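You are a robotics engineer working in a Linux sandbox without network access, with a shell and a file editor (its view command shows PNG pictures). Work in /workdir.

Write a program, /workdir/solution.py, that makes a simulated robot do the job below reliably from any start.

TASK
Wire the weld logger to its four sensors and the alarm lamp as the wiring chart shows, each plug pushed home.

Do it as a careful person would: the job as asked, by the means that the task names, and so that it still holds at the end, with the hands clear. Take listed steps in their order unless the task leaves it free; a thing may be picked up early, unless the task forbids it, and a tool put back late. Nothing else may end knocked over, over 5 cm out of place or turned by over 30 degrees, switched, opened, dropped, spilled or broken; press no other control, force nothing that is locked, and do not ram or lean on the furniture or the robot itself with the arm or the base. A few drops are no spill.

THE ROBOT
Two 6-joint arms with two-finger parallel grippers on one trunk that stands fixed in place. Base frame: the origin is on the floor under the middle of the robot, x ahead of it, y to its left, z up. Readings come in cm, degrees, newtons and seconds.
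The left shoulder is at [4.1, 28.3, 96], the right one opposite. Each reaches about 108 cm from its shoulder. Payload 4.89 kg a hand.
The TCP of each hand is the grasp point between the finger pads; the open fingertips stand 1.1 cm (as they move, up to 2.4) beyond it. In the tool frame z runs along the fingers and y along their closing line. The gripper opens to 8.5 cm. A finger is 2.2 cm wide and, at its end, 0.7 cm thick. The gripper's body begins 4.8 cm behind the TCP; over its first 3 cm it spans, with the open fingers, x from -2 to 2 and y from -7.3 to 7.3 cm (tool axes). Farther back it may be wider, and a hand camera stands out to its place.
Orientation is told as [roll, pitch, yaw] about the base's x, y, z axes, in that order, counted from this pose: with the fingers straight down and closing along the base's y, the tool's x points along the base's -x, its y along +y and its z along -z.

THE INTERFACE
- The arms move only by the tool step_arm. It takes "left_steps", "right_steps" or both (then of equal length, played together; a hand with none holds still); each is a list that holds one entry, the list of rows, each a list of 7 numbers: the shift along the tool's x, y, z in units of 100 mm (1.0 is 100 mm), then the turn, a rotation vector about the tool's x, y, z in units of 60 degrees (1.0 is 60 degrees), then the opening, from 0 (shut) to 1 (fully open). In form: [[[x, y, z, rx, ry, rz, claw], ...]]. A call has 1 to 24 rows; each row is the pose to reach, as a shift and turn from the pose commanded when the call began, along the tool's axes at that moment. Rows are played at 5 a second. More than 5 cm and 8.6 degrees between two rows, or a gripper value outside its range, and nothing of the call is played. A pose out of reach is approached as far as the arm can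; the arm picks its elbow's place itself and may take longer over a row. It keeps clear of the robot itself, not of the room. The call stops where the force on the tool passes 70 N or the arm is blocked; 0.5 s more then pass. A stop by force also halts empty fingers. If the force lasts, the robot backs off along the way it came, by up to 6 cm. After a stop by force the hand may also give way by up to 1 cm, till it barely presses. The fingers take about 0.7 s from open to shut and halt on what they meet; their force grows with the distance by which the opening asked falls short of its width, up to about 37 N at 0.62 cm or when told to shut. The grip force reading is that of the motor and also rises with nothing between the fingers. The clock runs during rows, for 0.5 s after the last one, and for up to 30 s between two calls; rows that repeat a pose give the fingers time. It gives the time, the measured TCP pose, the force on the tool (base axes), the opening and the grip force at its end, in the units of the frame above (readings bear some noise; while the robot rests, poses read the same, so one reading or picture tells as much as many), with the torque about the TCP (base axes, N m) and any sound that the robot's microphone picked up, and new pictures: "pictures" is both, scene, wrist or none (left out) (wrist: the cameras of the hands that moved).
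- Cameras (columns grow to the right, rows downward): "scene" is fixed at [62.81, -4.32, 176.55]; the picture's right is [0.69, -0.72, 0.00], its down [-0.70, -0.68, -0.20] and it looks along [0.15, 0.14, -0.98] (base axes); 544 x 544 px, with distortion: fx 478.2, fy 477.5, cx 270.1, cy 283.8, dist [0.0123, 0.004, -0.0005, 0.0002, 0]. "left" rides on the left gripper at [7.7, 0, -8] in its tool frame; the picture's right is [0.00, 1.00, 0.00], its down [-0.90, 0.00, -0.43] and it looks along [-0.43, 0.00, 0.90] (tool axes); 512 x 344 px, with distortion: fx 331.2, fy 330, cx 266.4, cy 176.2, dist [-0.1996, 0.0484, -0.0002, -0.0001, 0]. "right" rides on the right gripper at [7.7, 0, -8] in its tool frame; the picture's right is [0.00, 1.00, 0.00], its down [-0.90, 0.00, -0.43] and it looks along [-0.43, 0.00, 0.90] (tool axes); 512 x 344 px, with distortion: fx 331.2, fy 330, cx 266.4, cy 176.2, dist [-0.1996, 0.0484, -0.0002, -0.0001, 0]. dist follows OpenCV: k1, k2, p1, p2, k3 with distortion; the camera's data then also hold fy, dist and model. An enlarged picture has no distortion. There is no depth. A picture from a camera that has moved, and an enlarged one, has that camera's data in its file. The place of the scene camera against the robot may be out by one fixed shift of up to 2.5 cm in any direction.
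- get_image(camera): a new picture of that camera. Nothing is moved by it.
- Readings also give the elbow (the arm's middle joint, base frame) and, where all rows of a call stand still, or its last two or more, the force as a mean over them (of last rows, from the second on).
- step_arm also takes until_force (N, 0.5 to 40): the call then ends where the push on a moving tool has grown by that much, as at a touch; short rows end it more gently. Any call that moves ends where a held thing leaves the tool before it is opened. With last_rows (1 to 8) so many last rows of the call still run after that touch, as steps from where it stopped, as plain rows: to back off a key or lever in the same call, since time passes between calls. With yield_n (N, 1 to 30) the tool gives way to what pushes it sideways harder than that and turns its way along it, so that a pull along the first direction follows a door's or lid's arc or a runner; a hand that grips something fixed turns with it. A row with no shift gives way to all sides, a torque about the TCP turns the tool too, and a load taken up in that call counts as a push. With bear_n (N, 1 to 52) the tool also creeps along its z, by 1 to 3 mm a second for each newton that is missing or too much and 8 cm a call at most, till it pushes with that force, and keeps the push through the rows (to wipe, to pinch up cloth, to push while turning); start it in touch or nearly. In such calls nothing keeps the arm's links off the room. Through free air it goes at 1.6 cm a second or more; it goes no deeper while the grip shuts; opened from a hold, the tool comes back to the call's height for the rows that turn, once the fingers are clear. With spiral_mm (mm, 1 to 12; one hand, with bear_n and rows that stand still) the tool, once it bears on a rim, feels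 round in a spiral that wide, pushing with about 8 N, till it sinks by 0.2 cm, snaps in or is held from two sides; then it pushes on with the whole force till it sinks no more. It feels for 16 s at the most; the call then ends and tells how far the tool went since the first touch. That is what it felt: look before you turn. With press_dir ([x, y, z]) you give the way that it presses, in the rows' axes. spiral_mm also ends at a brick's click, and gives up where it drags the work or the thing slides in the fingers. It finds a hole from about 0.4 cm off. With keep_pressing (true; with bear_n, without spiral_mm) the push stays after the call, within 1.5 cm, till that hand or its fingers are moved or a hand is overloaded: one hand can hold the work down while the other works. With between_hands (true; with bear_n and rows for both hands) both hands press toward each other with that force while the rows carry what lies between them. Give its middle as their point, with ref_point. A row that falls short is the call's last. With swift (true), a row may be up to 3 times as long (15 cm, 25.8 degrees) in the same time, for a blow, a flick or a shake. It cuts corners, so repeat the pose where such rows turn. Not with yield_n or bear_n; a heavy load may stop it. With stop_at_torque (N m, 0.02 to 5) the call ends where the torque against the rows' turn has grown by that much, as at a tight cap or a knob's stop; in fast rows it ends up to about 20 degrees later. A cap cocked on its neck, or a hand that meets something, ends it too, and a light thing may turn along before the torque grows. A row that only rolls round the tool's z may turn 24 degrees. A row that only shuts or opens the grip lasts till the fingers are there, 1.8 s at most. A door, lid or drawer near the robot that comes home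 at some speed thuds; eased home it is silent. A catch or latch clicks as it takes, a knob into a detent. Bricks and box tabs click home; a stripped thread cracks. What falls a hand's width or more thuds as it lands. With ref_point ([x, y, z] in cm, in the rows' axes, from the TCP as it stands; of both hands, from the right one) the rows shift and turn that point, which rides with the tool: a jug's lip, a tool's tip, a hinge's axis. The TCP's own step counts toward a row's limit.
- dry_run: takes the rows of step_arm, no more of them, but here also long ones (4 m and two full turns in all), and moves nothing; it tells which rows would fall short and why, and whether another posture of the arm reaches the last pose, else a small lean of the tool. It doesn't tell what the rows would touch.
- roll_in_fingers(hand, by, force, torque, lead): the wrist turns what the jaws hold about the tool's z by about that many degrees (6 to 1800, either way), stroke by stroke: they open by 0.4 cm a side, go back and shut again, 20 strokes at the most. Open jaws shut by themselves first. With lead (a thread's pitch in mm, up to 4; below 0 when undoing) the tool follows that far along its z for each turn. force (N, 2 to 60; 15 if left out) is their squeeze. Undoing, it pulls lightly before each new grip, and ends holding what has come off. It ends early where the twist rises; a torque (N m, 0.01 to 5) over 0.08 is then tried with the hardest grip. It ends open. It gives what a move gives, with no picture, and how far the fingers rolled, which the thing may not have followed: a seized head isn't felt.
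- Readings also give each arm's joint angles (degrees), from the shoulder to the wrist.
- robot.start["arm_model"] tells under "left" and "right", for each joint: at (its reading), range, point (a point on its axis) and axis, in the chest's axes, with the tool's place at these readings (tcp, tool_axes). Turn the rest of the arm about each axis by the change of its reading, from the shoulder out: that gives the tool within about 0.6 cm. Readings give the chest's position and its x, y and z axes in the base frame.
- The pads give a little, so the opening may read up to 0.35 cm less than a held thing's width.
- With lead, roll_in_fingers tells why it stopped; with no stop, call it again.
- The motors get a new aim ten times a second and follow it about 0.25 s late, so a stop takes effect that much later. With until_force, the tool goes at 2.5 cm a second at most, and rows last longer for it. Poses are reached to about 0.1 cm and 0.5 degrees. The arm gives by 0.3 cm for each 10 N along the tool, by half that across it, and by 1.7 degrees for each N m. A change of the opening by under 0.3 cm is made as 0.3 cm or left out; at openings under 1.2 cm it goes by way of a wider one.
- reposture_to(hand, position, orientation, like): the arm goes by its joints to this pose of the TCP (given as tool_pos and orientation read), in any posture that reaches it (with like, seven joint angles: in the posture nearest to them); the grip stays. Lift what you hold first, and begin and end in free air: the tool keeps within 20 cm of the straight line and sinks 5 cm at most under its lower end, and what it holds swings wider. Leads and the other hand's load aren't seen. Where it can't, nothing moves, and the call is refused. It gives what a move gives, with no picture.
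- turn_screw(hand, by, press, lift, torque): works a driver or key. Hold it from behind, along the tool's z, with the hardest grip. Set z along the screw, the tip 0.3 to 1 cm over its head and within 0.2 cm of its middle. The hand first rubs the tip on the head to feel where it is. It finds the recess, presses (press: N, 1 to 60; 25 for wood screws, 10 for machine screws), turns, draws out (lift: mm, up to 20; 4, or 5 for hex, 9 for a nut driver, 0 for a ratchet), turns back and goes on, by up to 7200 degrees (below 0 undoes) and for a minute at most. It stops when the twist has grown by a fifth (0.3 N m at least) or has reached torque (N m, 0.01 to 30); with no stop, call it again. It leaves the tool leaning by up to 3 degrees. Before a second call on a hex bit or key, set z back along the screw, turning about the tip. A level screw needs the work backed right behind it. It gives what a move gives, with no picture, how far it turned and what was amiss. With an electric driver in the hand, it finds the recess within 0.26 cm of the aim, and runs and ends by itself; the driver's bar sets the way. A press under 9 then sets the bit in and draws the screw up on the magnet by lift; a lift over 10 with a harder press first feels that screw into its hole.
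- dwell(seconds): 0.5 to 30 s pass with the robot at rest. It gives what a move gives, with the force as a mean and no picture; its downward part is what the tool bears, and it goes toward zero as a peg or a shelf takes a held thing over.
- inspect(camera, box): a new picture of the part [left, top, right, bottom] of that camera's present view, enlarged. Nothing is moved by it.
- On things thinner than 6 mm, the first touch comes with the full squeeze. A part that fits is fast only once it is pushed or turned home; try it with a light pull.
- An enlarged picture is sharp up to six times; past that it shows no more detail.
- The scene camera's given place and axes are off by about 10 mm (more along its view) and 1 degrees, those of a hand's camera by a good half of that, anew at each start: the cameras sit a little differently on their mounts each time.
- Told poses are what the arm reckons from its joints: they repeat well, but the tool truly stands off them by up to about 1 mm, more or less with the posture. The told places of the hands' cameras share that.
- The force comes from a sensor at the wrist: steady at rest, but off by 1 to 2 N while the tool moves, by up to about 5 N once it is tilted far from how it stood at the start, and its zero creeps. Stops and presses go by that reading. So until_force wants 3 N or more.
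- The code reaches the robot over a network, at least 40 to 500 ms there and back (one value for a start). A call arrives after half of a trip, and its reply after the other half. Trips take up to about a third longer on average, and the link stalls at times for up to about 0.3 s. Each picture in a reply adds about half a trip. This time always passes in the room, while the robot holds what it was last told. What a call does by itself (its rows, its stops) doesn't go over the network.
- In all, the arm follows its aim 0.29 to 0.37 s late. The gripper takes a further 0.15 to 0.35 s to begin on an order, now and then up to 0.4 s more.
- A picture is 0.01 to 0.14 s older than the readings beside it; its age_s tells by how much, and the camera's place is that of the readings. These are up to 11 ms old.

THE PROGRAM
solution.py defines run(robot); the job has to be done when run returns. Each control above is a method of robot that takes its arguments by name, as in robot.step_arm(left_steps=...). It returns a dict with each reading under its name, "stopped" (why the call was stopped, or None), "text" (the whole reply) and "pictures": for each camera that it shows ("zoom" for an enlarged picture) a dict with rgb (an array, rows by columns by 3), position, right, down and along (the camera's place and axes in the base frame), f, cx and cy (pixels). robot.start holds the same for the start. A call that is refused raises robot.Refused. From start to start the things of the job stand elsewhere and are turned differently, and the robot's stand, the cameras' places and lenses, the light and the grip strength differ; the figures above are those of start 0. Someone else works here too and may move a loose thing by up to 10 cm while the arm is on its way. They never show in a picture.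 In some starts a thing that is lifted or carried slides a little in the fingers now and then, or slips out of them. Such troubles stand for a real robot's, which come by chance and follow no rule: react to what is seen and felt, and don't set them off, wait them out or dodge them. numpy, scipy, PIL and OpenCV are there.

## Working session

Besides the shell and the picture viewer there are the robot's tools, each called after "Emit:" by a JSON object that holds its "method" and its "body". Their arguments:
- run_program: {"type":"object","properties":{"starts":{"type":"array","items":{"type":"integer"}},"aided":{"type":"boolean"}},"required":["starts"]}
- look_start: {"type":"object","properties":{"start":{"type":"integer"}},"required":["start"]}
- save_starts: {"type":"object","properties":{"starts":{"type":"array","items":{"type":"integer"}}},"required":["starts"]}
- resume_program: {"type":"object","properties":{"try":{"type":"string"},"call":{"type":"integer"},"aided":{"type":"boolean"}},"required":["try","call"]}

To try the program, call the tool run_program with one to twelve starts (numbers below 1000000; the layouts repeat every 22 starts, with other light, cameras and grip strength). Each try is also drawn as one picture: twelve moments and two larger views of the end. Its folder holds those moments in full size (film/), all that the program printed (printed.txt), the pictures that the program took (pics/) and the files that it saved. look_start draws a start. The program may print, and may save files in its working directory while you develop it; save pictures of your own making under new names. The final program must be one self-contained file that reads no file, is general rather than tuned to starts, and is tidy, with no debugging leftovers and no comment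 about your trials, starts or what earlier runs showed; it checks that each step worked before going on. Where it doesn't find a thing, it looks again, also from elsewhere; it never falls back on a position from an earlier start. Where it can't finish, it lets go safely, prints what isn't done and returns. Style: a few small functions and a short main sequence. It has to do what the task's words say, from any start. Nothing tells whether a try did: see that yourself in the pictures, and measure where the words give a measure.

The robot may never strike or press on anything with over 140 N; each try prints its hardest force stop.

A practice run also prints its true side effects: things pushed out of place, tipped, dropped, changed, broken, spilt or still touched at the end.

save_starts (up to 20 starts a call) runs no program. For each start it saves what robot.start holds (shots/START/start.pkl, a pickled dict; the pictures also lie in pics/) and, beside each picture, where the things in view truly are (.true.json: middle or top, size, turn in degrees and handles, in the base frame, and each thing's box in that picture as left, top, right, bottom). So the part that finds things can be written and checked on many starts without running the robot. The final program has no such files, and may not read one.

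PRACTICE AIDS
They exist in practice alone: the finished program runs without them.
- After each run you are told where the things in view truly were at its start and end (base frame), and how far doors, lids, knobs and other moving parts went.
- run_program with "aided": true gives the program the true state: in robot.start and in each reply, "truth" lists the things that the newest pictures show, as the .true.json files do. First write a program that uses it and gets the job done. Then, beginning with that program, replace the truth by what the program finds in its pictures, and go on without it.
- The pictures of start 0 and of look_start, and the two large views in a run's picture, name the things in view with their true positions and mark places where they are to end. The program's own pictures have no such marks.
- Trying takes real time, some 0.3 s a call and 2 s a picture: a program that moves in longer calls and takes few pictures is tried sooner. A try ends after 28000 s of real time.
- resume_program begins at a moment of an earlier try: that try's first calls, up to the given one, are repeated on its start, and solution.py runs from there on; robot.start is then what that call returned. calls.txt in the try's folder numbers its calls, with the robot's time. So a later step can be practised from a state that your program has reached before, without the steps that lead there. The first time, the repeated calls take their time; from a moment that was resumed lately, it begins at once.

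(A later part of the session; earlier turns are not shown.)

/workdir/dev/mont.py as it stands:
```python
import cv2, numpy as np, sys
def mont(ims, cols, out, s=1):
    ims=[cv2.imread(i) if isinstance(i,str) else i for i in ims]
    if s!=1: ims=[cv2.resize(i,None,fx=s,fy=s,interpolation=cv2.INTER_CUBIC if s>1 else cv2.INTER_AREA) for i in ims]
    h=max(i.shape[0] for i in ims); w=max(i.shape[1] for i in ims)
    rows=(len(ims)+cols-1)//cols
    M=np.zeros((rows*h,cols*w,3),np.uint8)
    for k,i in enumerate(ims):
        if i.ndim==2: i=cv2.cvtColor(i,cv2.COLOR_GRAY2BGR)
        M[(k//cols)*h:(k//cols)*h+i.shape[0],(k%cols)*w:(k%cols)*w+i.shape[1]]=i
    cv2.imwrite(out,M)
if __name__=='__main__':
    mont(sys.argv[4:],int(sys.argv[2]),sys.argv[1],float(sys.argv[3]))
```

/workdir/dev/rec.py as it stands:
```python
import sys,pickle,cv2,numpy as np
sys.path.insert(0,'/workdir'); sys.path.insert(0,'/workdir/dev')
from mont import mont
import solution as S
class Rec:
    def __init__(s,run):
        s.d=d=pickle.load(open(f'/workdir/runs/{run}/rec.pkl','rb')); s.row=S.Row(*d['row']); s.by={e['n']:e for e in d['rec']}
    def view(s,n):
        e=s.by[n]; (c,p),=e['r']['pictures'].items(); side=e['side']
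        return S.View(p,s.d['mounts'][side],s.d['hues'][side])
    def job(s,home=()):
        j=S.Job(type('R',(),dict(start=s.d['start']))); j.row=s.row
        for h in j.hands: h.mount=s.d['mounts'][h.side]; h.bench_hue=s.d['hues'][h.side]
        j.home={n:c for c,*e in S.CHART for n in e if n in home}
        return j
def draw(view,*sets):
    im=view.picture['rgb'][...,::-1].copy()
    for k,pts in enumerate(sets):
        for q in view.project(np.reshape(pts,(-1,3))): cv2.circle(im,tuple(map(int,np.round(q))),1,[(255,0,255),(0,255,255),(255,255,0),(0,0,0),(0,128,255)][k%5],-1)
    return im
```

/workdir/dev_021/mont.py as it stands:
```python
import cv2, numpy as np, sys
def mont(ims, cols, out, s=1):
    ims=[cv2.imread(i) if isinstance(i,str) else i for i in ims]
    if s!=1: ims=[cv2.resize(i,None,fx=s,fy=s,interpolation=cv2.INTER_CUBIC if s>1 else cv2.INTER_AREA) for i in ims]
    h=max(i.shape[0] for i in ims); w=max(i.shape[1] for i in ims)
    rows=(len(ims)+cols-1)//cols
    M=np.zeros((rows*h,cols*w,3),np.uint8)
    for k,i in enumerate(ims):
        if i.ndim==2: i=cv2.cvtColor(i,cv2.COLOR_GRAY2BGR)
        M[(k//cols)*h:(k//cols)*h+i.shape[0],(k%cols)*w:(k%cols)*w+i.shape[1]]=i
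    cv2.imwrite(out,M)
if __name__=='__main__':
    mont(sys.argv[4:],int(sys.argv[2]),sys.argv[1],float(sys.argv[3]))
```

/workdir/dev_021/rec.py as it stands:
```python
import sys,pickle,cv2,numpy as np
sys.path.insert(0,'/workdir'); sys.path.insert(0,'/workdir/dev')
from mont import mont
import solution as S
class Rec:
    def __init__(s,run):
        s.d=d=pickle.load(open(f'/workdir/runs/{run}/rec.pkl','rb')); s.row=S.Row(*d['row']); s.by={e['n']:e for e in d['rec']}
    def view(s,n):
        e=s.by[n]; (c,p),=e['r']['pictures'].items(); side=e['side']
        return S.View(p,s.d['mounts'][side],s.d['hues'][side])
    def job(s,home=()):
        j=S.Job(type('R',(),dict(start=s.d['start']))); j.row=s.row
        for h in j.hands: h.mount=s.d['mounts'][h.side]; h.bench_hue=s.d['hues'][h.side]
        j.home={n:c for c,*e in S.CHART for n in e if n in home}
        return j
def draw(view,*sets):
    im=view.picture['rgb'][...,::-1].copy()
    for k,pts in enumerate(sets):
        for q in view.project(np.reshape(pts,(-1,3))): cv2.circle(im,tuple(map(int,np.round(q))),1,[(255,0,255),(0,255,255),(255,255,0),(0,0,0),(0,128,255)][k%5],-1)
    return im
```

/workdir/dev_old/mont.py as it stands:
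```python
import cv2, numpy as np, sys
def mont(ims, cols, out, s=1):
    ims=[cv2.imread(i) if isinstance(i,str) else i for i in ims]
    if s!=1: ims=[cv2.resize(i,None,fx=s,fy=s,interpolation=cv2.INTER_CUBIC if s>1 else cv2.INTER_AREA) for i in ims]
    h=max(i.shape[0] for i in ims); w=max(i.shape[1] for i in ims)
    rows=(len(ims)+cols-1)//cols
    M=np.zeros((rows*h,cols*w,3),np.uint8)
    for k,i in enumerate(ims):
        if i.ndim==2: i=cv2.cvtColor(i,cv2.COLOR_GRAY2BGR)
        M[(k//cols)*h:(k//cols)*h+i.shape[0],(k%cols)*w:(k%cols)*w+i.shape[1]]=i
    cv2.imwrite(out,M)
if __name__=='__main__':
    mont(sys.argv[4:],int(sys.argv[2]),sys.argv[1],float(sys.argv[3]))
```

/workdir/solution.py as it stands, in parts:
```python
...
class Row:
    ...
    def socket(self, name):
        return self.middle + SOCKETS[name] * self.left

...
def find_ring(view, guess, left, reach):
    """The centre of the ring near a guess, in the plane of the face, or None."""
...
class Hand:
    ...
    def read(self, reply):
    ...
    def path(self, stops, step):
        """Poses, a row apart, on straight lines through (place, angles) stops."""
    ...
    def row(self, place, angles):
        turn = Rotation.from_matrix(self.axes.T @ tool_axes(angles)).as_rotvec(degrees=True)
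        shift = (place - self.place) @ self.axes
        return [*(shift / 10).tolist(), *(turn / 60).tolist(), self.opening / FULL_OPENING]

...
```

View /workdir/v/a.png

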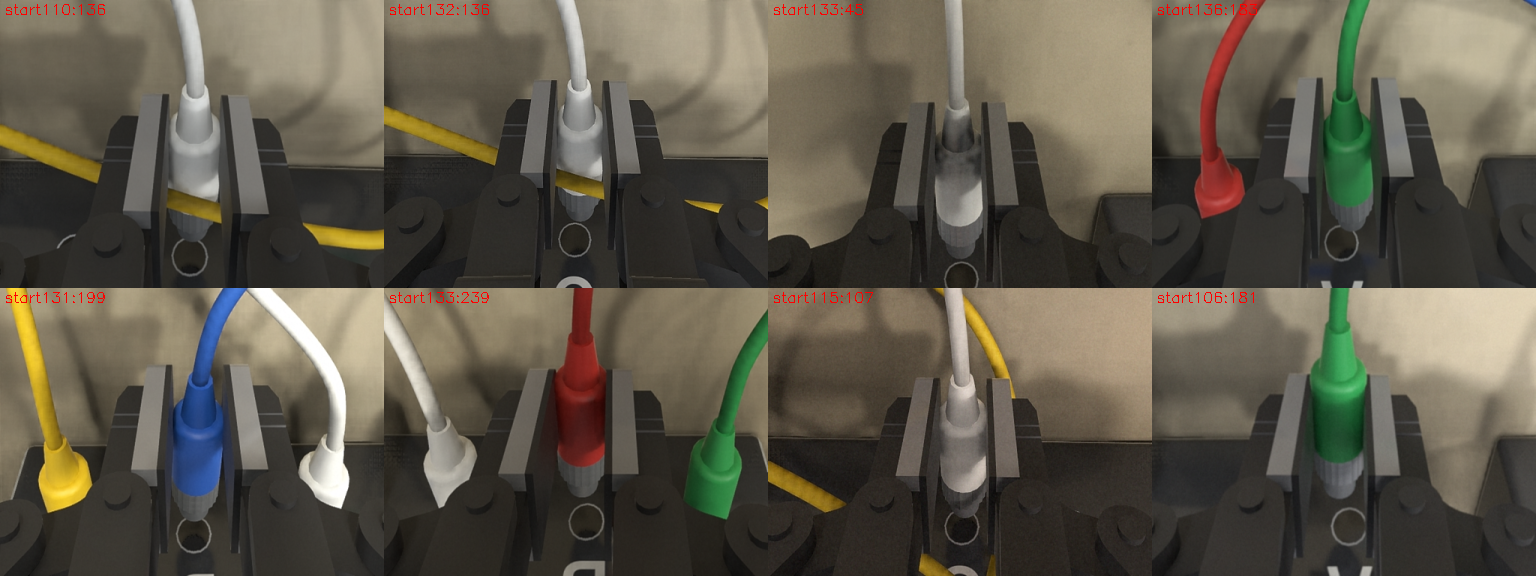

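```bash
cd /workdir; cat > dev/t_lat.py <<'EOF'
import sys,glob,re; sys.path.insert(0,'/workdir/dev')
from rec import *
from solution import *
rows=[]
for f in sorted(sum((glob.glob(f'/workdir/runs/{p}*/log.txt') for p in sys.argv[1:]),[])):
    run=f.split('/')[3]; L=open(f).read().splitlines(); R=Rec(run)
    if run=='025_start100': continue
    for i,l in enumerate(L):
        m=re.search(r'\[(\d+) t\d+\] take: Hold\(side (\w) (\w+) .* s(\S+) z(\S+) -> (.*) c',l)
        if not m or m[6]=='None': continue
        j=next((k for k in range(i+1,len(L)) if 'survey:' in L[k] or 'look_at_seats' in L[k] or 'plug_in:' in L[k]),len(L)); T=L[i+1:j]
        k=[n for n,x in enumerate(T) if 'outline tip' in x]
        if not k: continue
        q=re.search(r'outline tip \[\s*(\S+)\s+(\S+)\s+([^\s\]]+)\s*\] rise (\S+) sc (\S+)',T[k[0]]); v=[float(x) for x in q.groups()]
        nxt=T[k[0]+1] if k[0]+1<len(T) else ''
        res='snap' if 'snap' in nxt else 'miss' if 'plug_in' in nxt else 'none'
        e=next(e for e in R.d['rec'] if e['call']=='inspect' and e['n']>int(m[1])); view=R.view(e['n']); s=R.row.socket(m[6])
        ring=find_ring(view,s,R.row.left,.45)
        d=(np.nan,np.nan) if ring is None else ((ring-s)@R.row.left,(ring-s)[2])
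        rows.append((run,e['n'],m[2],v[1],*d,res))
pickle.dump(rows,open('/tmp/lat.pkl','wb'))
A=np.array([r[3:6] for r in rows]); ok=np.array([r[6]=='snap' for r in rows])
print(len(A),'ring found',np.isfinite(A[:,1]).mean(),'std',np.nanstd(A,0),'mean',np.nanmean(A,0))
D=abs(A[:,0]-A[:,1])
for lo,hi in ((0,.05),(.05,.1),(.1,.15),(.15,.2),(.2,.25),(.25,1)): s=(D>=lo)&(D<hi); print(lo,hi,s.sum(),(~ok[s]).sum())
import collections
G=collections.defaultdict(list)
for r in rows: G[r[0][4:]+r[2]].append(r[3:6])
for g,v in G.items():
    v=np.array(v); m=np.nanmedian(v,0)
    if abs(m[0]-m[1])>.11 or abs(m[2])>.15: print(g,m.round(2),np.nanstd(v,0).round(2),len(v))
EOF
python3 dev/t_lat.py 025 027 028 2>&1 | grep -v Warn
```

```text
  v=np.array(v); m=np.nanmedian(v,0)
359 ring found 0.9637883008356546 std [0.07 0.02 0.02] mean [0.03 0.02 0.03]
0 0.05 194 4
0.05 0.1 108 4
0.1 0.15 37 2
0.15 0.2 3 0
0.2 0.25 4 3
0.25 1 0 0
start106r [-0.23 -0.02  0.02] [0.01 0.01 0.01] 6
start120l [0.15 0.02 0.03] [0.02 0.01 0.01] 7
start128r [0.15 0.03 0.03] [0.01 0.01 0.02] 5
start128l [0.12 0.   0.08] [0.01 0.   0.02] 5
start131l [0.14 0.   0.03] [0.01 0.01 0.02] 5
```

```bash
cd /workdir; ls; ls dev; cat dev/build.sh; wc -l dev/p*.py
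```

```text
dev
dev_021
dev_old
pics
runs
shots
solution.py
start0
v
base.py
build.sh
cal0.py
cal1.py
cam.py
col0.py
col1.py
dbg.py
ed.py
ex1.py
ex2.py
ex3.py
ex4.py
ex5.py
ex6.py
ex7.py
ex8.py
ex9.py
kin.py
mont.py
p1_vision.py
p2_hand.py
p3_plan.py
p4_job.py
rec.py
res.sh
resume.py
show.py
sum.py
t_cal2.py
t_cal3.py
t_choose.py
t_comp.py
t_det.py
t_drag.py
t_edge.py
t_end.py
t_first.py
t_force.py
t_grip.py
t_hand.py
t_hand2.py
t_hand3.py
t_hold.py
t_lat.py
t_plan.py
t_rank.py
t_seat.py
t_trace.py
t_x.py
t_zoom.py
wrap.txt
cd /workdir
if [ "$1" = final ]; then cat dev/p1_vision.py dev/p2_hand.py dev/p3_plan.py dev/p4_job.py > solution.py
else (cat dev/p1_vision.py dev/p2_hand.py dev/p3_plan.py dev/p4_job.py; echo "WRAP='$(cat dev/wrap.txt)'.split()"; cat dev/dbg.py) > solution.py; fi
python3 -c "import solution"
  399 dev/p1_vision.py
  112 dev/p2_hand.py
  143 dev/p3_plan.py
  528 dev/p4_job.py
 1182 total
```

```bash
cd /workdir/dev; cat p1_vision.py
```

```text
"""Wire the weld logger to its sensors and the alarm lamp. Lengths in cm, angles in degrees."""
from collections import namedtuple
from itertools import product

import cv2
import numpy as np
from scipy import ndimage
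from scipy.optimize import least_squares
from scipy.spatial.transform import Rotation

# The wiring chart: lead, device, input of the logger.
CHART = [("green", "GAS FLOW", "A"), ("red", "CURRENT", "B"), ("blue", "VOLTAGE", "D"),
         ("white", "ALARM", "C"), ("yellow", "WIRE SPEED", "E")]

# The row of devices: each socket's distance to the left of the logger's middle.
SOCKETS = {"CURRENT": 36.5, "VOLTAGE": 27.0, "GAS FLOW": 17.5, "A": 8.0, "B": 4.0, "C": 0.0,
           "D": -4.0, "E": -8.0, "WIRE SPEED": -17.5, "ALARM": -27.0}
BENCH_DEPTH = 28.0
BENCH_Z, SOCKET_Z, RING_RADIUS = 74.0, 77.53, 0.57

# A plug, along its axis from its middle: boot, coloured barrel, metal nut, metal nose.
TAIL, SHOULDER, NUT, NOSE, TIP = -2.8, -1.6, 0.93, 1.9, 2.8
RADIUS, NOSE_RADIUS = 0.75, 0.45
LEAD_LENGTH, LEAD_Z = 57.0, 74.3

# Hues as (log red/green, log blue/green), counted from the hue of the bench top.
HUES = {"red": (0.8, 0.11), "blue": (-0.4, 0.66), "green": (-0.72, -0.29),
        "yellow": (0.09, -0.82), "grey": (-0.07, 0.16)}

UP = np.array([0.0, 0.0, 1.0])
Plug = namedtuple("Plug", "colour centre axis score")


def unit(v):
    return v / np.linalg.norm(v, axis=-1, keepdims=True)


def heading(yaw, rise=0.0):
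    yaw, rise = np.broadcast_arrays(np.radians(yaw), np.radians(rise))
    return np.stack([np.cos(yaw) * np.cos(rise), np.sin(yaw) * np.cos(rise), np.sin(rise)], -1)


def yaw_of(v):
    return np.degrees(np.arctan2(v[1], v[0]))


def ramp(x, low, high):
    return np.clip((x - low) / (high - low), 0, 1)


def grid(*ranges):
    return np.stack(np.meshgrid(*ranges, indexing="ij"), -1).reshape(-1, len(ranges))


# ---------------------------------------------------------------- pictures

class View:
    """A picture with its camera, whose told place and axes `mount` corrects.

    `pads` are the corners of the finger pads, which must not be taken for anything else."""

    def __init__(self, picture, mount=np.zeros(6), bench_hue=None, pads=()):
        self.picture, self.bench_hue, self.pads, self.layers = picture, bench_hue, pads, {}
        told = np.array([picture["right"], picture["down"], picture["along"]], float)
        self.origin = picture["position"] + mount[:3] @ told
        self.axes = Rotation.from_rotvec(mount[3:], degrees=True).as_matrix() @ told
        self.focal = np.array([picture["f"], picture.get("fy", picture["f"])])
        self.middle = np.array([picture["cx"], picture["cy"]])
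        self.dist = picture.get("dist", np.zeros(5))

    def project(self, points):
        q = (points - self.origin) @ self.axes.T
        x, y = np.clip(np.moveaxis(q[..., :2] / np.maximum(q[..., 2:], 0.1), -1, 0), -1.5, 1.5)
        k1, k2, p1, p2, k3 = self.dist
        r = x * x + y * y
        gain = 1 + r * (k1 + r * (k2 + r * k3))
        bent = np.stack([x * gain + 2 * p1 * x * y + p2 * (r + 2 * x * x),
                         y * gain + 2 * p2 * x * y + p1 * (r + 2 * y * y)], -1)
        return bent * self.focal + self.middle

    def pixels_per_cm(self):
        return self.focal[0] / (self.origin[2] - BENCH_Z)

    def sees(self, points, margin=8):
        pixel, size = self.project(points), np.array(self.picture["rgb"].shape[1::-1])
        return ((pixel > margin) & (pixel < size - margin)).all(-1)

    def sample(self, name, points, outside=0.0):
        """The values of a layer where the points appear."""
        pixel = self.project(points)
        return ndimage.map_coordinates(self.layer(name), [pixel[..., 1], pixel[..., 0]],
                                       order=1, cval=outside)

    def layer(self, name):
        if name not in self.layers:
            self.layers[name] = self.make_layer(name).astype(np.float32)
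        return self.layers[name]

    def make_layer(self, name):
        rgb = self.picture["rgb"].astype(np.float32)
        if name == "light":
            return np.log(rgb.mean(2) + 15)
        if name in ("redness", "blueness"):
            log = np.log(cv2.GaussianBlur(rgb, (0, 0), 0.8) + 8)
            return log[..., 0 if name == "redness" else 2] - log[..., 1]
        if name.startswith("soft "):
            return cv2.GaussianBlur(self.layer(name[5:]), (0, 0), 0.12 * self.pixels_per_cm())
        if name == "open":
            mask = np.ones(rgb.shape[:2], np.uint8)
            for corners in self.pads:
                cv2.fillConvexPoly(mask, cv2.convexHull(self.project(corners).astype(np.int32)), 0)
            return mask
        hue = np.dstack([self.layer("redness"), self.layer("blueness")]) - self.bench_hue
        if name == "bench":
            return ramp(np.linalg.norm(hue, axis=2), 0.11, 0.05)
        if name == "shine":
            weight = self.layer("bench") ** 2 + 1e-4
            blur = lambda image: ndimage.uniform_filter(ndimage.uniform_filter(image, 41), 41)
            return self.layer("light") - blur(weight * self.layer("light")) / blur(weight)
        if name == "clutter":
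            return np.max([self.layer(n) for n in ("red", "blue", "green", "yellow", "metal")], 0)
        if name == "bulk":
            size = int(0.9 * self.pixels_per_cm()) | 1
            disc = cv2.getStructuringElement(cv2.MORPH_ELLIPSE, (size, size))
            return cv2.morphologyEx(self.layer("clutter"), cv2.MORPH_OPEN, disc)
        if name == "metal":
            return self.layer("grey") * ramp(self.layer("shine"), -0.8, -0.55)
        if name == "white":
            return self.layer("grey") * ramp(self.layer("shine"), -0.1, 0.12)
        share = hue @ HUES[name] / np.dot(HUES[name], HUES[name])
        astray = np.abs(hue @ unit(np.array([HUES[name][1], -HUES[name][0]])))
        if name == "grey":
            return (ramp(share, 0.2, 0.75) * ramp(share, 2.6, 1.9) * ramp(astray, 0.16, 0.08)
                    * self.layer("open"))
        return ramp(share, 0.3, 0.75) * ramp(astray / np.maximum(share, 0.3), 0.45, 0.3)


# ---------------------------------------------------------------- the row of sockets

class Row:
    """The row of devices: `middle` is the logger's middle socket, `inward` points into it."""

    def __init__(self, x, y, yaw):
        self.pose, self.middle = np.array([x, y, yaw]), np.array([x, y, SOCKET_Z])
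        self.yaw, self.inward, self.left = yaw, heading(yaw), heading(yaw + 90)

    def socket(self, name):
        return self.middle + SOCKETS[name] * self.left

    def point(self, before, left, z):
        return self.middle - before * self.inward + left * self.left + (z - SOCKET_Z) * UP

    def local(self, points):
        """Distance before the front faces, distance to the left, height."""
        d = points - self.middle
        return -d @ self.inward, d @ self.left, points[..., 2]


def ring_score(view, centres, left, spokes=16):
    """How well a socket's thin bright ring shows round each centre."""
    ridges = []
    for angle in np.arange(spokes) * 2 * np.pi / spokes:
        spoke = RING_RADIUS * (np.cos(angle) * left + np.sin(angle) * UP)
        inner, ring, outer = (view.sample("light", centres + k * spoke, 9) for k in (0.55, 1, 1.45))
        ridges.append(np.minimum(ring - np.maximum(inner, outer), 0.5))
    return np.sort(ridges, 0)[:spokes * 3 // 4].mean(0)


def guess_row(pictures):
    """The rough place of the row that puts the most sockets on rings, and its score.

    Each picture may be out by a shift of its own."""
    xs, ys = np.arange(72, 102, 0.12), np.arange(-70, 70, 0.12)
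    points, yaws = grid(xs, ys, [SOCKET_Z]), np.arange(-10, 10.1, 1.0)
    fronts, middles = np.arange(74, 100, 0.3), np.arange(-30, 25, 0.3)
    places, total = grid(fronts, middles), 0
    for view in (View(picture) for _, picture in pictures):
        score, seen = np.zeros(len(points)), view.sees(points)
        score[seen] = ring_score(view, points[seen], heading(90), 12)
        score = np.clip(score, 0, 0.12).reshape(len(xs), len(ys))
        evidence = ndimage.gaussian_filter(ndimage.maximum_filter(score, 7), 2)
        fits = []
        for yaw in yaws:
            spots = places[:, None] + np.outer(list(SOCKETS.values()), heading(yaw + 90)[:2])
            fits.append(ndimage.map_coordinates(evidence, ((spots - (xs[0], ys[0])) / 0.12).T, order=0).sum(0))
        fits = np.reshape(fits, (len(yaws), len(fronts), len(middles)))
        total = total + ndimage.gaussian_filter(ndimage.maximum_filter(fits, (5, 9, 7)), (1.5, 3, 2))
    yaw, front, middle = np.unravel_index(total.argmax(), total.shape)
    return total.max(), Row(fronts[front], middles[middle], yaws[yaw])


def find_ring(view, guess, left, reach):
    """The centre of the ring near a guess, in the plane of the face, or None."""
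    if not view.sees(guess, 12):
        return None
    for span, step, blur in ((reach, 0.06, 1), (0.09, 0.015, 1.5)):
        steps = np.arange(-span, span + 1e-6, step)
        centres = guess + grid(steps, steps) @ np.array([left, UP])
        score = ring_score(view, centres, left, 24).reshape(len(steps), -1)
        score = ndimage.gaussian_filter(score, blur)
        guess = centres[score.argmax()]
    return guess if score.max() > 0.045 else None


def find_rings(view, row, reach):
    """The sockets' rings in a view, by name; all are out of place by much the same, up to `reach`."""
    steps, depths = np.arange(-reach, reach + 1e-6, 0.06), np.linspace(-reach, reach, 5) * 0.7
    shifts, total = grid(depths, steps, steps) @ view.axes[::-1], np.zeros((5, len(steps), len(steps)))
    for socket in filter(view.sees, map(row.socket, SOCKETS)):
        score = ring_score(view, socket + shifts, row.left).clip(0, 0.15).reshape(total.shape)
        total += ndimage.gaussian_filter(ndimage.maximum_filter(score, (1, 9, 9)), (0, 3, 3))
    shift = shifts[total.argmax()]
    rings = {name: find_ring(view, row.socket(name) + shift, row.left, 0.7) for name in SOCKETS}
    return {name: ring for name, ring in rings.items() if ring is not None}


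def adjust(pictures, row, mounts, reach):
    """Fit the row's place and the hand cameras' mounts to the rings in (side, picture) pairs.

    Also tells how many rings agree with the fit, for the camera that has the fewest."""
    sightings = []
    for side, picture in pictures:
        view = View(picture, mounts[side])
        if rings := find_rings(view, row, reach):
            points = np.array(list(rings.values()))
            scale = np.linalg.norm(points - view.origin, axis=1)[:, None] / view.focal
            sightings.append((side, picture, list(rings), view.project(points), scale))

    def unpack(x):
        return Row(*x[:3]), dict(zip(mounts, x[3:].reshape(-1, 6)))

    def misses(x):
        row, mounts = unpack(x)
        return np.vstack([np.zeros((0, 2))] + [
            (View(picture, mounts[side]).project(np.array([row.socket(n) for n in names])) - pixels)
            * scale for side, picture, names, pixels, scale in sightings])

    fit = least_squares(lambda x: np.r_[misses(x).ravel() / 0.04, x[3:] / 1.0],
                        np.concatenate([row.pose, *mounts.values()]), loss="soft_l1")
    sides = [side for side, _, names, *_ in sightings for _ in names]
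    agreeing = [side for side, miss in zip(sides, misses(fit.x)) if np.linalg.norm(miss) < 0.1]
    return *unpack(fit.x), min(map(agreeing.count, mounts))


# ---------------------------------------------------------------- plugs

def plug_probes():
    """Points (along, across, toward the camera) that a plug's parts cover or leave free."""
    def flanks(stations, across):
        return [(s, side * t, 0) for s in stations for t in across for side in (-1, 1)]

    def arcs(stations):
        return [(s, RADIUS * np.sin(a), RADIUS * np.cos(a)) for s in stations for a in (-0.7, 0, 0.7)]

    barrel, nut, near = (-1.3, -0.6, 0.1, 0.7), (1.3, 1.65), np.array([0.07, 0.22])
    return [np.array(points) for points in (
        flanks(barrel, RADIUS - near) + arcs([-1.2, -0.4, *(NUT - near)]) + flanks([-2, -2.6], [0.15]),
        flanks(nut, RADIUS - near) + arcs(NUT + near) + flanks(TIP - near, [0.1, 0.35]),
        flanks(barrel, RADIUS + near) + flanks([-2.3, -2.8], [0.68]),
        flanks(nut, RADIUS + near) + flanks([2.6], NOSE_RADIUS + near) + flanks(TIP + near, [0.1, 0.3]))]


PROBES = plug_probes()


def facing(view, centres, axes):
    """For each plug the directions along it, across it, and toward the camera."""
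    across = unit(np.cross(view.origin - centres, axes))
    return np.stack([axes, across, np.cross(axes, across)], 1)


def plug_score(view, colour, centres, axes):
    """How well a plug of this colour shows at each pose, up to 1."""
    sight, frames = view.origin - centres, facing(view, centres, axes)
    body, head, by_body, by_head = (centres[:, None] + probes @ frames for probes in PROBES)
    rim = -np.sign((sight * axes).sum(1))[:, None, None] * NOSE_RADIUS * 0.85 * frames[:, None, 2]
    head[:, -8:] += rim
    by_head[:, -8:] += rim
    body, by_body = view.sample(colour, body).mean(1), view.sample(colour, by_body).mean(1)
    head, by_head = view.sample("metal", head).mean(1), view.sample("metal", by_head).mean(1)
    return (body - 0.7 * by_body).clip(0) * (0.3 + 0.7 * (head - 0.7 * by_head))


def fit_plug(view, colour, centre, yaw):
    """Refine the place and heading of a plug that lies on the bench."""
    pose, steps = np.r_[centre, yaw], np.linspace(-1, 1, 5)
    for k in range(5):
        poses = pose + grid(0.6 * steps, 0.6 * steps, [0], 12 * steps) / 2 ** k
        score = plug_score(view, colour, poses[:, :3], heading(poses[:, 3]))
        pose = poses[score.argmax()]
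    return Plug(colour, pose[:3], heading(pose[3]), score.max())


def distinct(plugs):
    """The best of the plugs that stand for the same one."""
    kept = []
    for plug in sorted(plugs, key=lambda p: -p.score):
        if all(axis_gap(plug, other) > 1.0 for other in kept):
            kept.append(plug)
    return kept


def axis_gap(a, b):
    along = np.linspace(-1.3, 1.7, 7)[:, None]
    ends = (a.centre + along * a.axis)[:, None] - (b.centre + along * b.axis)
    return np.linalg.norm(ends[..., :2], axis=2).min()


def find_plugs(view, colour, row, least):
    """The plugs of one colour that lie on the bench before the devices and score at least so well."""
    befores, lefts = np.arange(0.4, BENCH_DEPTH + 1, 0.2), np.arange(-60, 70, 0.2)
    spots = grid(befores, lefts)
    points = row.point(spots[:, :1], spots[:, 1:], BENCH_Z + RADIUS)
    cover = view.sample(colour, points).reshape(len(befores), -1) > 0.5
    depth = ndimage.distance_transform_edt(cover).ravel() * 0.2
    found, turns = [], grid([-0.8, 0, 0.8], np.arange(0, 360, 15))
    for _ in range(14):
        if depth.max() < 0.55:
            break
        seed = points[depth.argmax()]
        depth[np.linalg.norm(points - seed, axis=1) < 1.1] = 0
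        axes = heading(turns[:, 1])
        centres = seed + turns[:, :1] * axes
        score = plug_score(view, colour, centres, axes)
        ahead = axes @ axes[score.argmax()] > 0
        for k in (score.argmax(), np.where(ahead, -1, score).argmax()):
            if score[k] > 0.12:
                found.append(fit_plug(view, colour, centres[k], turns[k, 1]))
    return distinct(p for p in found if p.score > least)


def plug_outline():
    """Lines (along, across, toward the camera) that show as edges from behind and above a plug."""
    def rim(station, radius, low, high):
        angle = np.radians(np.linspace(low, high, 7))
        return np.c_[np.full(7, station), radius * np.sin(angle), radius * np.cos(angle)]

    half = np.array([rim(-2.86, 0.31, 80, 130), np.linspace((-2.7, 0.32, 0), (-2.1, 0.42, 0), 7),
                     rim(-1.5, 0.73, 85, 125), np.linspace((-1.2, 0.71, 0), (0.8, 0.69, 0), 7),
                     rim(0.9, 0.71, 5, 65), rim(1.75, 0.74, 5, 75), rim(2.66, 0.5, 5, 75)])
    return np.concatenate([half, half * (1, -1, 1)])


OUTLINE = plug_outline()


def outline_score(view, centres, axes, blur):
    """How strong the picture's edges are along the outline of a plug at each pose."""
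    width = blur * view.focal[0] / np.linalg.norm(centres[0] - view.origin)
    pixels = view.project(centres[:, None, None] + OUTLINE @ facing(view, centres, axes)[:, None])
    normals = unit(np.gradient(pixels, axis=2))[..., ::-1] * (1, -1) * width
    image = cv2.GaussianBlur(np.log(view.picture["rgb"] + np.float32(15)), (0, 0), 0.7 * width)
    inner, outer = (cv2.remap(image, np.float32(pixels + k * normals).reshape(len(centres), -1, 2), None,
                              cv2.INTER_LINEAR, borderMode=cv2.BORDER_REPLICATE) for k in (-1, 1))
    return np.sqrt(np.linalg.norm(inner - outer, axis=2)).mean(1)


def fit_outline(view, guess, directions, spans, counts):
    """Move a plug along three directions, and raise its tip, till its outline lies on edges."""
    poses = grid(*(np.linspace(-span, span, count) for span, count in zip(spans, counts)))
    steps = np.unique(grid(*[(-2, 0, 2)] * 4) * spans / counts, axis=0)
    for stage, blur in enumerate((0.06, 0.04, 0.04, 0.025, 0.025, 0.025), 1):
        centres, axes = guess.centre + poses[:, :3] @ directions, heading(yaw_of(guess.axis), poses[:, 3])
        score = outline_score(view, centres, axes, blur)
        best = np.argsort(-score)[:50]
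        poses = (poses[best, None] + steps * 0.65 ** stage).reshape(-1, 4)
    return Plug(guess.colour, centres[best[0]], axes[best[0]], score[best[0]])


# ---------------------------------------------------------------- leads

def follow_lead(views, row, colour, start, direction, length, passed=np.zeros((0, 3))):
    """The course of a lead over the bench, as points half a cm apart, from about a start.

    Raised stretches show elsewhere in each view, so the nearest view counts as far as it goes."""
    views = sorted(views, key=lambda view: abs((view.origin - start) @ row.left))
    offsets, turns = np.linspace(-0.8, 0.8, 9), np.array([-20, -10, -4, 0, 4, 10, 20])
    paths = (np.r_[start[:2], LEAD_Z] + offsets[:, None] * np.cross(UP, direction))[:, None]
    yaws, scores, best = np.full(9, yaw_of(direction)), -offsets ** 2, (0, paths[4])
    for _ in range(int(2 * length)):
        parent, turn = grid(np.arange(len(paths)), turns).T
        yaws = yaws[parent] + turn
        points = paths[parent, -1] + 0.5 * heading(yaws)
        before = row.local(points)[0]
        gaps = [np.linalg.norm(old - points[:, None], axis=2) for old in (paths[parent, :-3], passed)]
        worth = np.where(np.hstack(gaps).min(1, initial=9) > 0.8, 1, 0.3) * (abs(before - BENCH_DEPTH / 2) < 13.7)
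        cover = np.select([view.sees(points, 3) for view in views],
                          [view.sample("soft " + colour, points) for view in views])
        scores = scores[parent] + cover * worth - 0.3 - (turn / 45) ** 2
        order = np.argsort(-scores)
        first = np.unique(np.c_[points[:, :2] // 0.2, yaws // 10][order], axis=0, return_index=True)[1]
        keep = order[np.sort(first)[:120]]
        paths = np.concatenate([paths[parent[keep]], points[keep, None]], 1)
        yaws, scores = yaws[keep], scores[keep]
        if scores[0] > best[0]:
            best = scores[0], paths[0]
        if scores[0] < best[0] - 5:
            break
    return best[1]
```

```bash
cd /workdir/dev; cat p2_hand.py p3_plan.py
```

```text
# ---------------------------------------------------------------- hands

FINGERS_DOWN = np.diag([-1.0, 1.0, -1.0])
FULL_OPENING = 8.5
TCP_TO_WRIST, WRIST_OFFSET, ARM_LENGTH = 24.2, 10.0, 79.5


def tool_axes(angles):
    """Columns x, y, z of the tool for (yaw, forward tilt of the fingers, sideways lean)."""
    yaw, tilt, lean = angles
    return Rotation.from_euler("yxz", [-tilt, lean, yaw], degrees=True).as_matrix() @ FINGERS_DOWN


def fingertip(opening):
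    """How far the fingertips stand beyond the TCP: they swing on links."""
    return np.sqrt(5.75 ** 2 - (opening / 2 - 0.55) ** 2) - 3.36


class Hand:
    """One arm with its gripper and camera."""

    def __init__(self, robot, side):
        self.robot, self.side, self.sign = robot, side, 1 if side == "left" else -1
        self.mount, self.bench_hue, self.opening = np.zeros(6), None, FULL_OPENING
        self.angles, self.heard, self.other = np.zeros(3), "", None
        self.read(robot.start)
        self.first_pose = self.place, self.axes

    def read(self, reply):
        self.heard += "".join(line for line in reply["text"].splitlines() if "heard" in line)
        self.place = np.array(reply[self.side + "_tool_pos"], float)
        self.force = np.array(reply[self.side + "_force"], float)
        self.width = reply[self.side + "_width"]
        turn = Rotation.from_euler("xyz", reply[self.side + "_orientation"], degrees=True)
        self.axes = turn.as_matrix() @ FINGERS_DOWN
        pitch, lean, yaw = turn.as_euler("yxz", degrees=True)
        yaw += 360 * round((self.angles[0] - yaw) / 360)
        self.angles = np.array([yaw, -pitch, lean])

    def path(self, stops, step):
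        """Poses, a row apart, on straight lines through (place, angles) stops."""
        poses, last = [], np.r_[self.place, self.angles]
        for place, angles in stops:
            goal = np.r_[place, angles]
            count = max(np.linalg.norm((goal - last)[:3]) / step, np.abs(goal - last)[3:].sum() / 7.5)
            poses += [np.split(pose, 2) for pose in np.linspace(last, goal, int(count) + 2)[1:]]
            last = goal
        return poses

    def row(self, place, angles):
        turn = Rotation.from_matrix(self.axes.T @ tool_axes(angles)).as_rotvec(degrees=True)
        shift = (place - self.place) @ self.axes
        return [*(shift / 10).tolist(), *(turn / 60).tolist(), self.opening / FULL_OPENING]

    def move(self, *stops, step=4.0, settle=1, other_to=None, **options):
        """Go through the stops, while the other hand may go to one too; False if it falls short."""
        paths = {self: self.path(stops, step)}
        if other_to:
            paths[self.other] = self.other.path([other_to], 4.0)
        length = max(map(len, paths.values())) + settle
        for first in range(0, length, 24):
            steps = {}
            for hand, poses in paths.items():
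                poses = (poses + poses[-1:] * length)[first:min(first + 24, length)]
                steps[hand.side + "_steps"] = [[hand.row(*pose) for pose in poses]]
                hand.angles = poses[-1][1]
            try:
                reply = self.robot.step_arm(**steps, **options)
            except self.robot.Refused:  # the arm fell behind its path
                reply = {**self.robot.dwell(seconds=0.5), "stopped": True}
            self.read(reply)
            self.other.read(reply)
            if reply["stopped"] or "out of reach" in reply["text"]:
                return False
        return True

    def shift(self, *shifts, **options):
        return self.move(*((self.place + by, self.angles) for by in shifts), **options)

    def grip(self, opening):
        self.opening = float(opening)
        self.shift(0, settle=5)

    def reach_to_spare(self, place, angles):
        """By how much the arm could reach farther than this pose with its elbow still bent."""
        shoulder = np.add(self.robot.start["chest position"],
                          self.robot.start["arm_model"][self.side]["point"][0])
        fingers = tool_axes(angles)[:, 2]
        wrist = place - fingers * TCP_TO_WRIST - shoulder
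        wrist -= unit(np.cross(fingers, np.cross(UP, wrist))) * WRIST_OFFSET
        return ARM_LENGTH - np.linalg.norm(wrist)

    def wrist_yaw(self, yaw):
        """The yaw nearest to the given one that the wrist allows."""
        return self.sign * np.clip((self.sign * yaw + 192) % 360 - 192, -165, 140)

    def view(self):
        picture = self.robot.get_image(camera=self.side)["pictures"][self.side]
        pad = grid([-1.3, 1.3], np.add([-0.1, 1.2], self.width / 2), np.add([-4, 0.2], fingertip(self.width)))
        pads = [self.place + pad * (1, side, 1) @ self.axes.T for side in (-1, 1)]
        return View(picture, self.mount, self.bench_hue, pads)

    def enlarged(self, point):
        """An enlarged view round a point."""
        picture, (place, axes) = self.robot.start["pictures"][self.side], self.first_pose
        pixel = View(picture, self.mount).project(place + axes @ ((point - self.place) @ self.axes))
        size, half = np.array(picture["rgb"].shape[1::-1]), np.array([120, 90])
        pixel = np.clip(pixel, half, size - half).astype(int)
        reply = self.robot.inspect(camera=self.side, box=np.r_[pixel - half, pixel + half].tolist())
        return View(reply["pictures"]["zoom"], self.mount, self.bench_hue)


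# ---------------------------------------------------------------- ways to hold a plug

# `widths` are the limits of what the gripper reads if the hold is good; `target` is the socket, if the
# plug can go to one; `lead` is the course from the plug to the fingers, if they hold its lead.
Hold = namedtuple("Hold", "cost hand plug place angles opening widths target lead", defaults=[None, None])
ON_BARREL, ON_ENDS, ON_LEAD = (1.35, 1.65), (3.95, 4.85), (0.15, 0.5)
TILT = 12.0


def gripper_points(opening):
    """Points on the outside of the fingers, their links, the body and the camera (tool frame)."""
    gap, tip = opening / 2, fingertip(opening)
    outline = np.array([(1.1, gap + 0.7, tip), (1.2, gap + 1.4, tip - 0.8), (1.3, gap + 1.6, tip - 3.6),
                        (1.5, gap + 3.25, tip - 5), (2.0, 4.9 + gap / 2, -5.0),
                        (2.0, 6.25 + gap / 4, -7.3), (3.8, 3.8, -9.0)])
    pad = grid([1.1], [gap + 0.1], tip - np.arange(0, 4.0))
    outline = np.vstack([outline, (outline[1:] + outline[:-1]) / 2, pad])
    sides = grid([-1, 0, 1], [-1, 1], [1])
    camera = grid([5.5, 7.7, 9.9], [-2, 0, 2], [-6])
    return np.vstack([(outline[:, None] * sides).reshape(-1, 3), camera])


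def device_clearance(row, points):
    before, left, z = row.local(points)
    top = BENCH_Z + np.where(np.abs(left) < 12, 9.0, 8.0)
    beside = np.maximum(left - 40.5, -31.5 - left)
    housings = np.max([before, z - top, beside], 0)
    fittings = np.max([before + 1.2, z - BENCH_Z - 14, beside, 13 - np.abs(left)], 0)
    return min(housings.min(), fittings.min())


def plug_spine(plug):
    return plug.centre + np.linspace(-1.6, 1.9, 6)[:, None] * plug.axis


def crowding(row, place, angles, opening, others):
    """A cost for how near the gripper comes to the devices and to the spines of other plugs."""
    points = place + gripper_points(opening) @ tool_axes(angles).T
    if device_clearance(row, points) < 0.2:
        return np.inf
    points = np.vstack([points + k * UP for k in (0, 0.7, 1.4)])
    gap = np.linalg.norm(points[:, None] - others, axis=2).min(initial=9) - RADIUS
    return 12 * max(0.17 - gap, 0)


def patch(plug, along, across):
    """Points on the bench beside a plug, between the given limits."""
    spots = grid(np.linspace(*along, 9), np.linspace(*across, 5))
    return plug.centre - 0.15 * UP + spots @ np.array([plug.axis, np.cross(UP, plug.axis)])


def litter(view, row, points):
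    """A cost for the leads, and more so the plugs, that cover these points of the bench."""
    before = row.local(points)[0]
    cover = view.sample("clutter", points) + 3 * view.sample("bulk", points)
    return (cover * (before > 0.4) * (before < BENCH_DEPTH - 0.3)).mean()


def overlaid(view, plug, low, high):
    """How much of a stretch of a plug another lead covers; on its metal a white one doesn't show."""
    stations = np.arange(low, high, 0.15)
    points = plug.centre + 0.7 * UP + stations[:, None] * plug.axis
    cover = [view.sample(colour, points) * (colour != "white" or stations < NUT - 0.3)
             for colour, _, _ in CHART if colour != plug.colour]
    return np.max(cover, 0).sum() * 0.15


def seat_pose(row, socket, held, tilt):
    """The tool's pose that puts a plug home whose middle is at `held` in the tool frame."""
    angles = np.array([row.yaw, tilt, 0.0])
    return row.socket(socket) - NOSE * row.inward - tool_axes(angles) @ held, angles


def best_socket(hand, row, sockets, tilt):
    """The cost and name of the best socket within reach; with none, the plug is only moved."""
    spare = {name: hand.reach_to_spare(*seat_pose(row, name, [-0.3, 0, 1.9], tilt)) for name in sockets}
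    return min(((cost + max(3 - spare[name], 0) / 4, name) for name, cost in sockets.items()
                if spare[name] > 0), default=(4.5, None))


def side_holds(hand, view, row, plug, others, sockets):
    """Ways to take a plug across its barrel, upright or leaning away from something."""
    yaw, across = hand.wrist_yaw(yaw_of(plug.axis)), np.cross(UP, plug.axis)
    skew = np.degrees(np.arccos(min(heading(yaw) @ plug.axis, 1)))
    blurred_rim = RADIUS + 3.4 / view.pixels_per_cm()
    for tilt, lean in ((TILT, 0), (4, -7), (4, 7), (4, -13), (4, 13)) if skew < 16 else ():
        angles = np.array([yaw, tilt, lean])
        axes, plugging = tool_axes(angles), best_socket(hand, row, sockets, tilt)
        margins = [(1.1, 1.1)] if lean else list(product((1.1, 1.55), repeat=2))
        for along, (left, right) in product((-1.4, -0.8, -0.3, 0.3, 1.4), margins):
            place = plug.centre + along * plug.axis + (left - right) / 2 * across
            lowest = place[2] + (gripper_points(left + right) @ axes[2]).min()
            place += (BENCH_Z + 0.03 - lowest) / axes[2, 2] * axes[:, 2]
            if hand.reach_to_spare(place + 4 * UP, angles) < 0:
                continue
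            cost, target = plugging if along < 0.5 else (4.0, None)
            cost += crowding(row, place, angles, left + right, others) + skew / 10 + abs(lean) / 9
            cost += 0.5 * (along + 0.3) ** 2 * (along < 0.5) + 0.3 * (3.1 - left - right)
            stretch = (along - 1.2, along + 1.2)
            cost += 8 * overlaid(view, plug, *stretch)
            for side, inner in ((1, left), (-1, right)):
                cost += 6 * litter(view, row, patch(plug, stretch, (side * blurred_rim, side * (inner + 0.1))))
                cost += (2 + abs(lean) / 3) * litter(
                    view, row, patch(plug, stretch, (side * inner, side * (inner + 0.8))))
            yield Hold(cost, hand, plug, place, angles, left + right, ON_BARREL, target)


def end_holds(hand, view, row, plug, others):
    """Ways to pinch a plug between its tip and its shoulder, one finger riding over the boot.

    This needs no room beside the plug, but serves only to lay it elsewhere."""
    length, opening = TIP - SHOULDER, 6.4
    for side, tilt, offset in product((1, -1), (8, 18, 28), (0, -0.45, 0.45)):
        angles = np.array([hand.wrist_yaw(yaw_of(plug.axis) - 90 * side), tilt, -7 * side])
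        axes, shoulder = tool_axes(angles), (offset, -side * (length + 0.1) / 2, fingertip(length) + 0.17)
        place = plug.centre + SHOULDER * plug.axis - axes @ shoulder
        if (abs(heading(angles[0]) @ plug.axis) > 0.02 or hand.reach_to_spare(place + 4 * UP, angles) < 0
                or place[2] + (gripper_points(length) @ axes[2]).min() < BENCH_Z - 0.2):
            continue
        cost = 3 + abs(offset) + tilt / 40 + abs(angles[0]) / 300 + crowding(row, place, angles, opening, others)
        cost += 6 * overlaid(view, plug, -3.6, -1.4) + 2 * overlaid(view, plug, -1.4, TIP)
        cost += litter(view, row, patch(plug, (TIP + 0.3, TIP + 2), (-1.1, 1.1)))
        yield Hold(cost, hand, plug, place, angles, opening, ON_ENDS)


def lead_holds(hand, views, row, plug, course, others, first=2):
    """Ways to take a plug by its lead, whose course begins at its tail, to draw it elsewhere."""
    opening = 2.0
    for k, side in product(range(first, min(len(course) - 2, 80), 2), (1, -1)):
        piece = plug._replace(centre=course[k], axis=unit(course[k - 2] - course[k + 2]))
        angles = np.array([hand.wrist_yaw(yaw_of(side * piece.axis)), 0, 0])
        place = np.r_[course[k, :2], BENCH_Z - 0.05 + fingertip(opening)]
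        if abs(heading(angles[0]) @ piece.axis) < 0.98 or hand.reach_to_spare(place + 4 * UP, angles) < 0:
            continue
        view = min(views, key=lambda view: np.linalg.norm(view.origin - place))
        cost = 2.7 + k / 12 + abs(angles[0]) / 300 + crowding(row, place, angles, opening, others)
        between = patch(piece, (-1.3, 1.3), (-1, 1))
        cost += 25 * sum(view.sample(colour, between).mean() for colour, _, _ in CHART if colour != plug.colour)
        cost += 4 * (1 - view.sample(plug.colour, course[k - 2:k + 3]).mean())
        cost += 9 * sum(litter(view, row, patch(piece, (-1.8, 1.8), (0.45 * s, 1.9 * s))) for s in (1, -1))
        yield Hold(cost, hand, plug, place, angles, opening, ON_LEAD, None, course[:k + 1])
```

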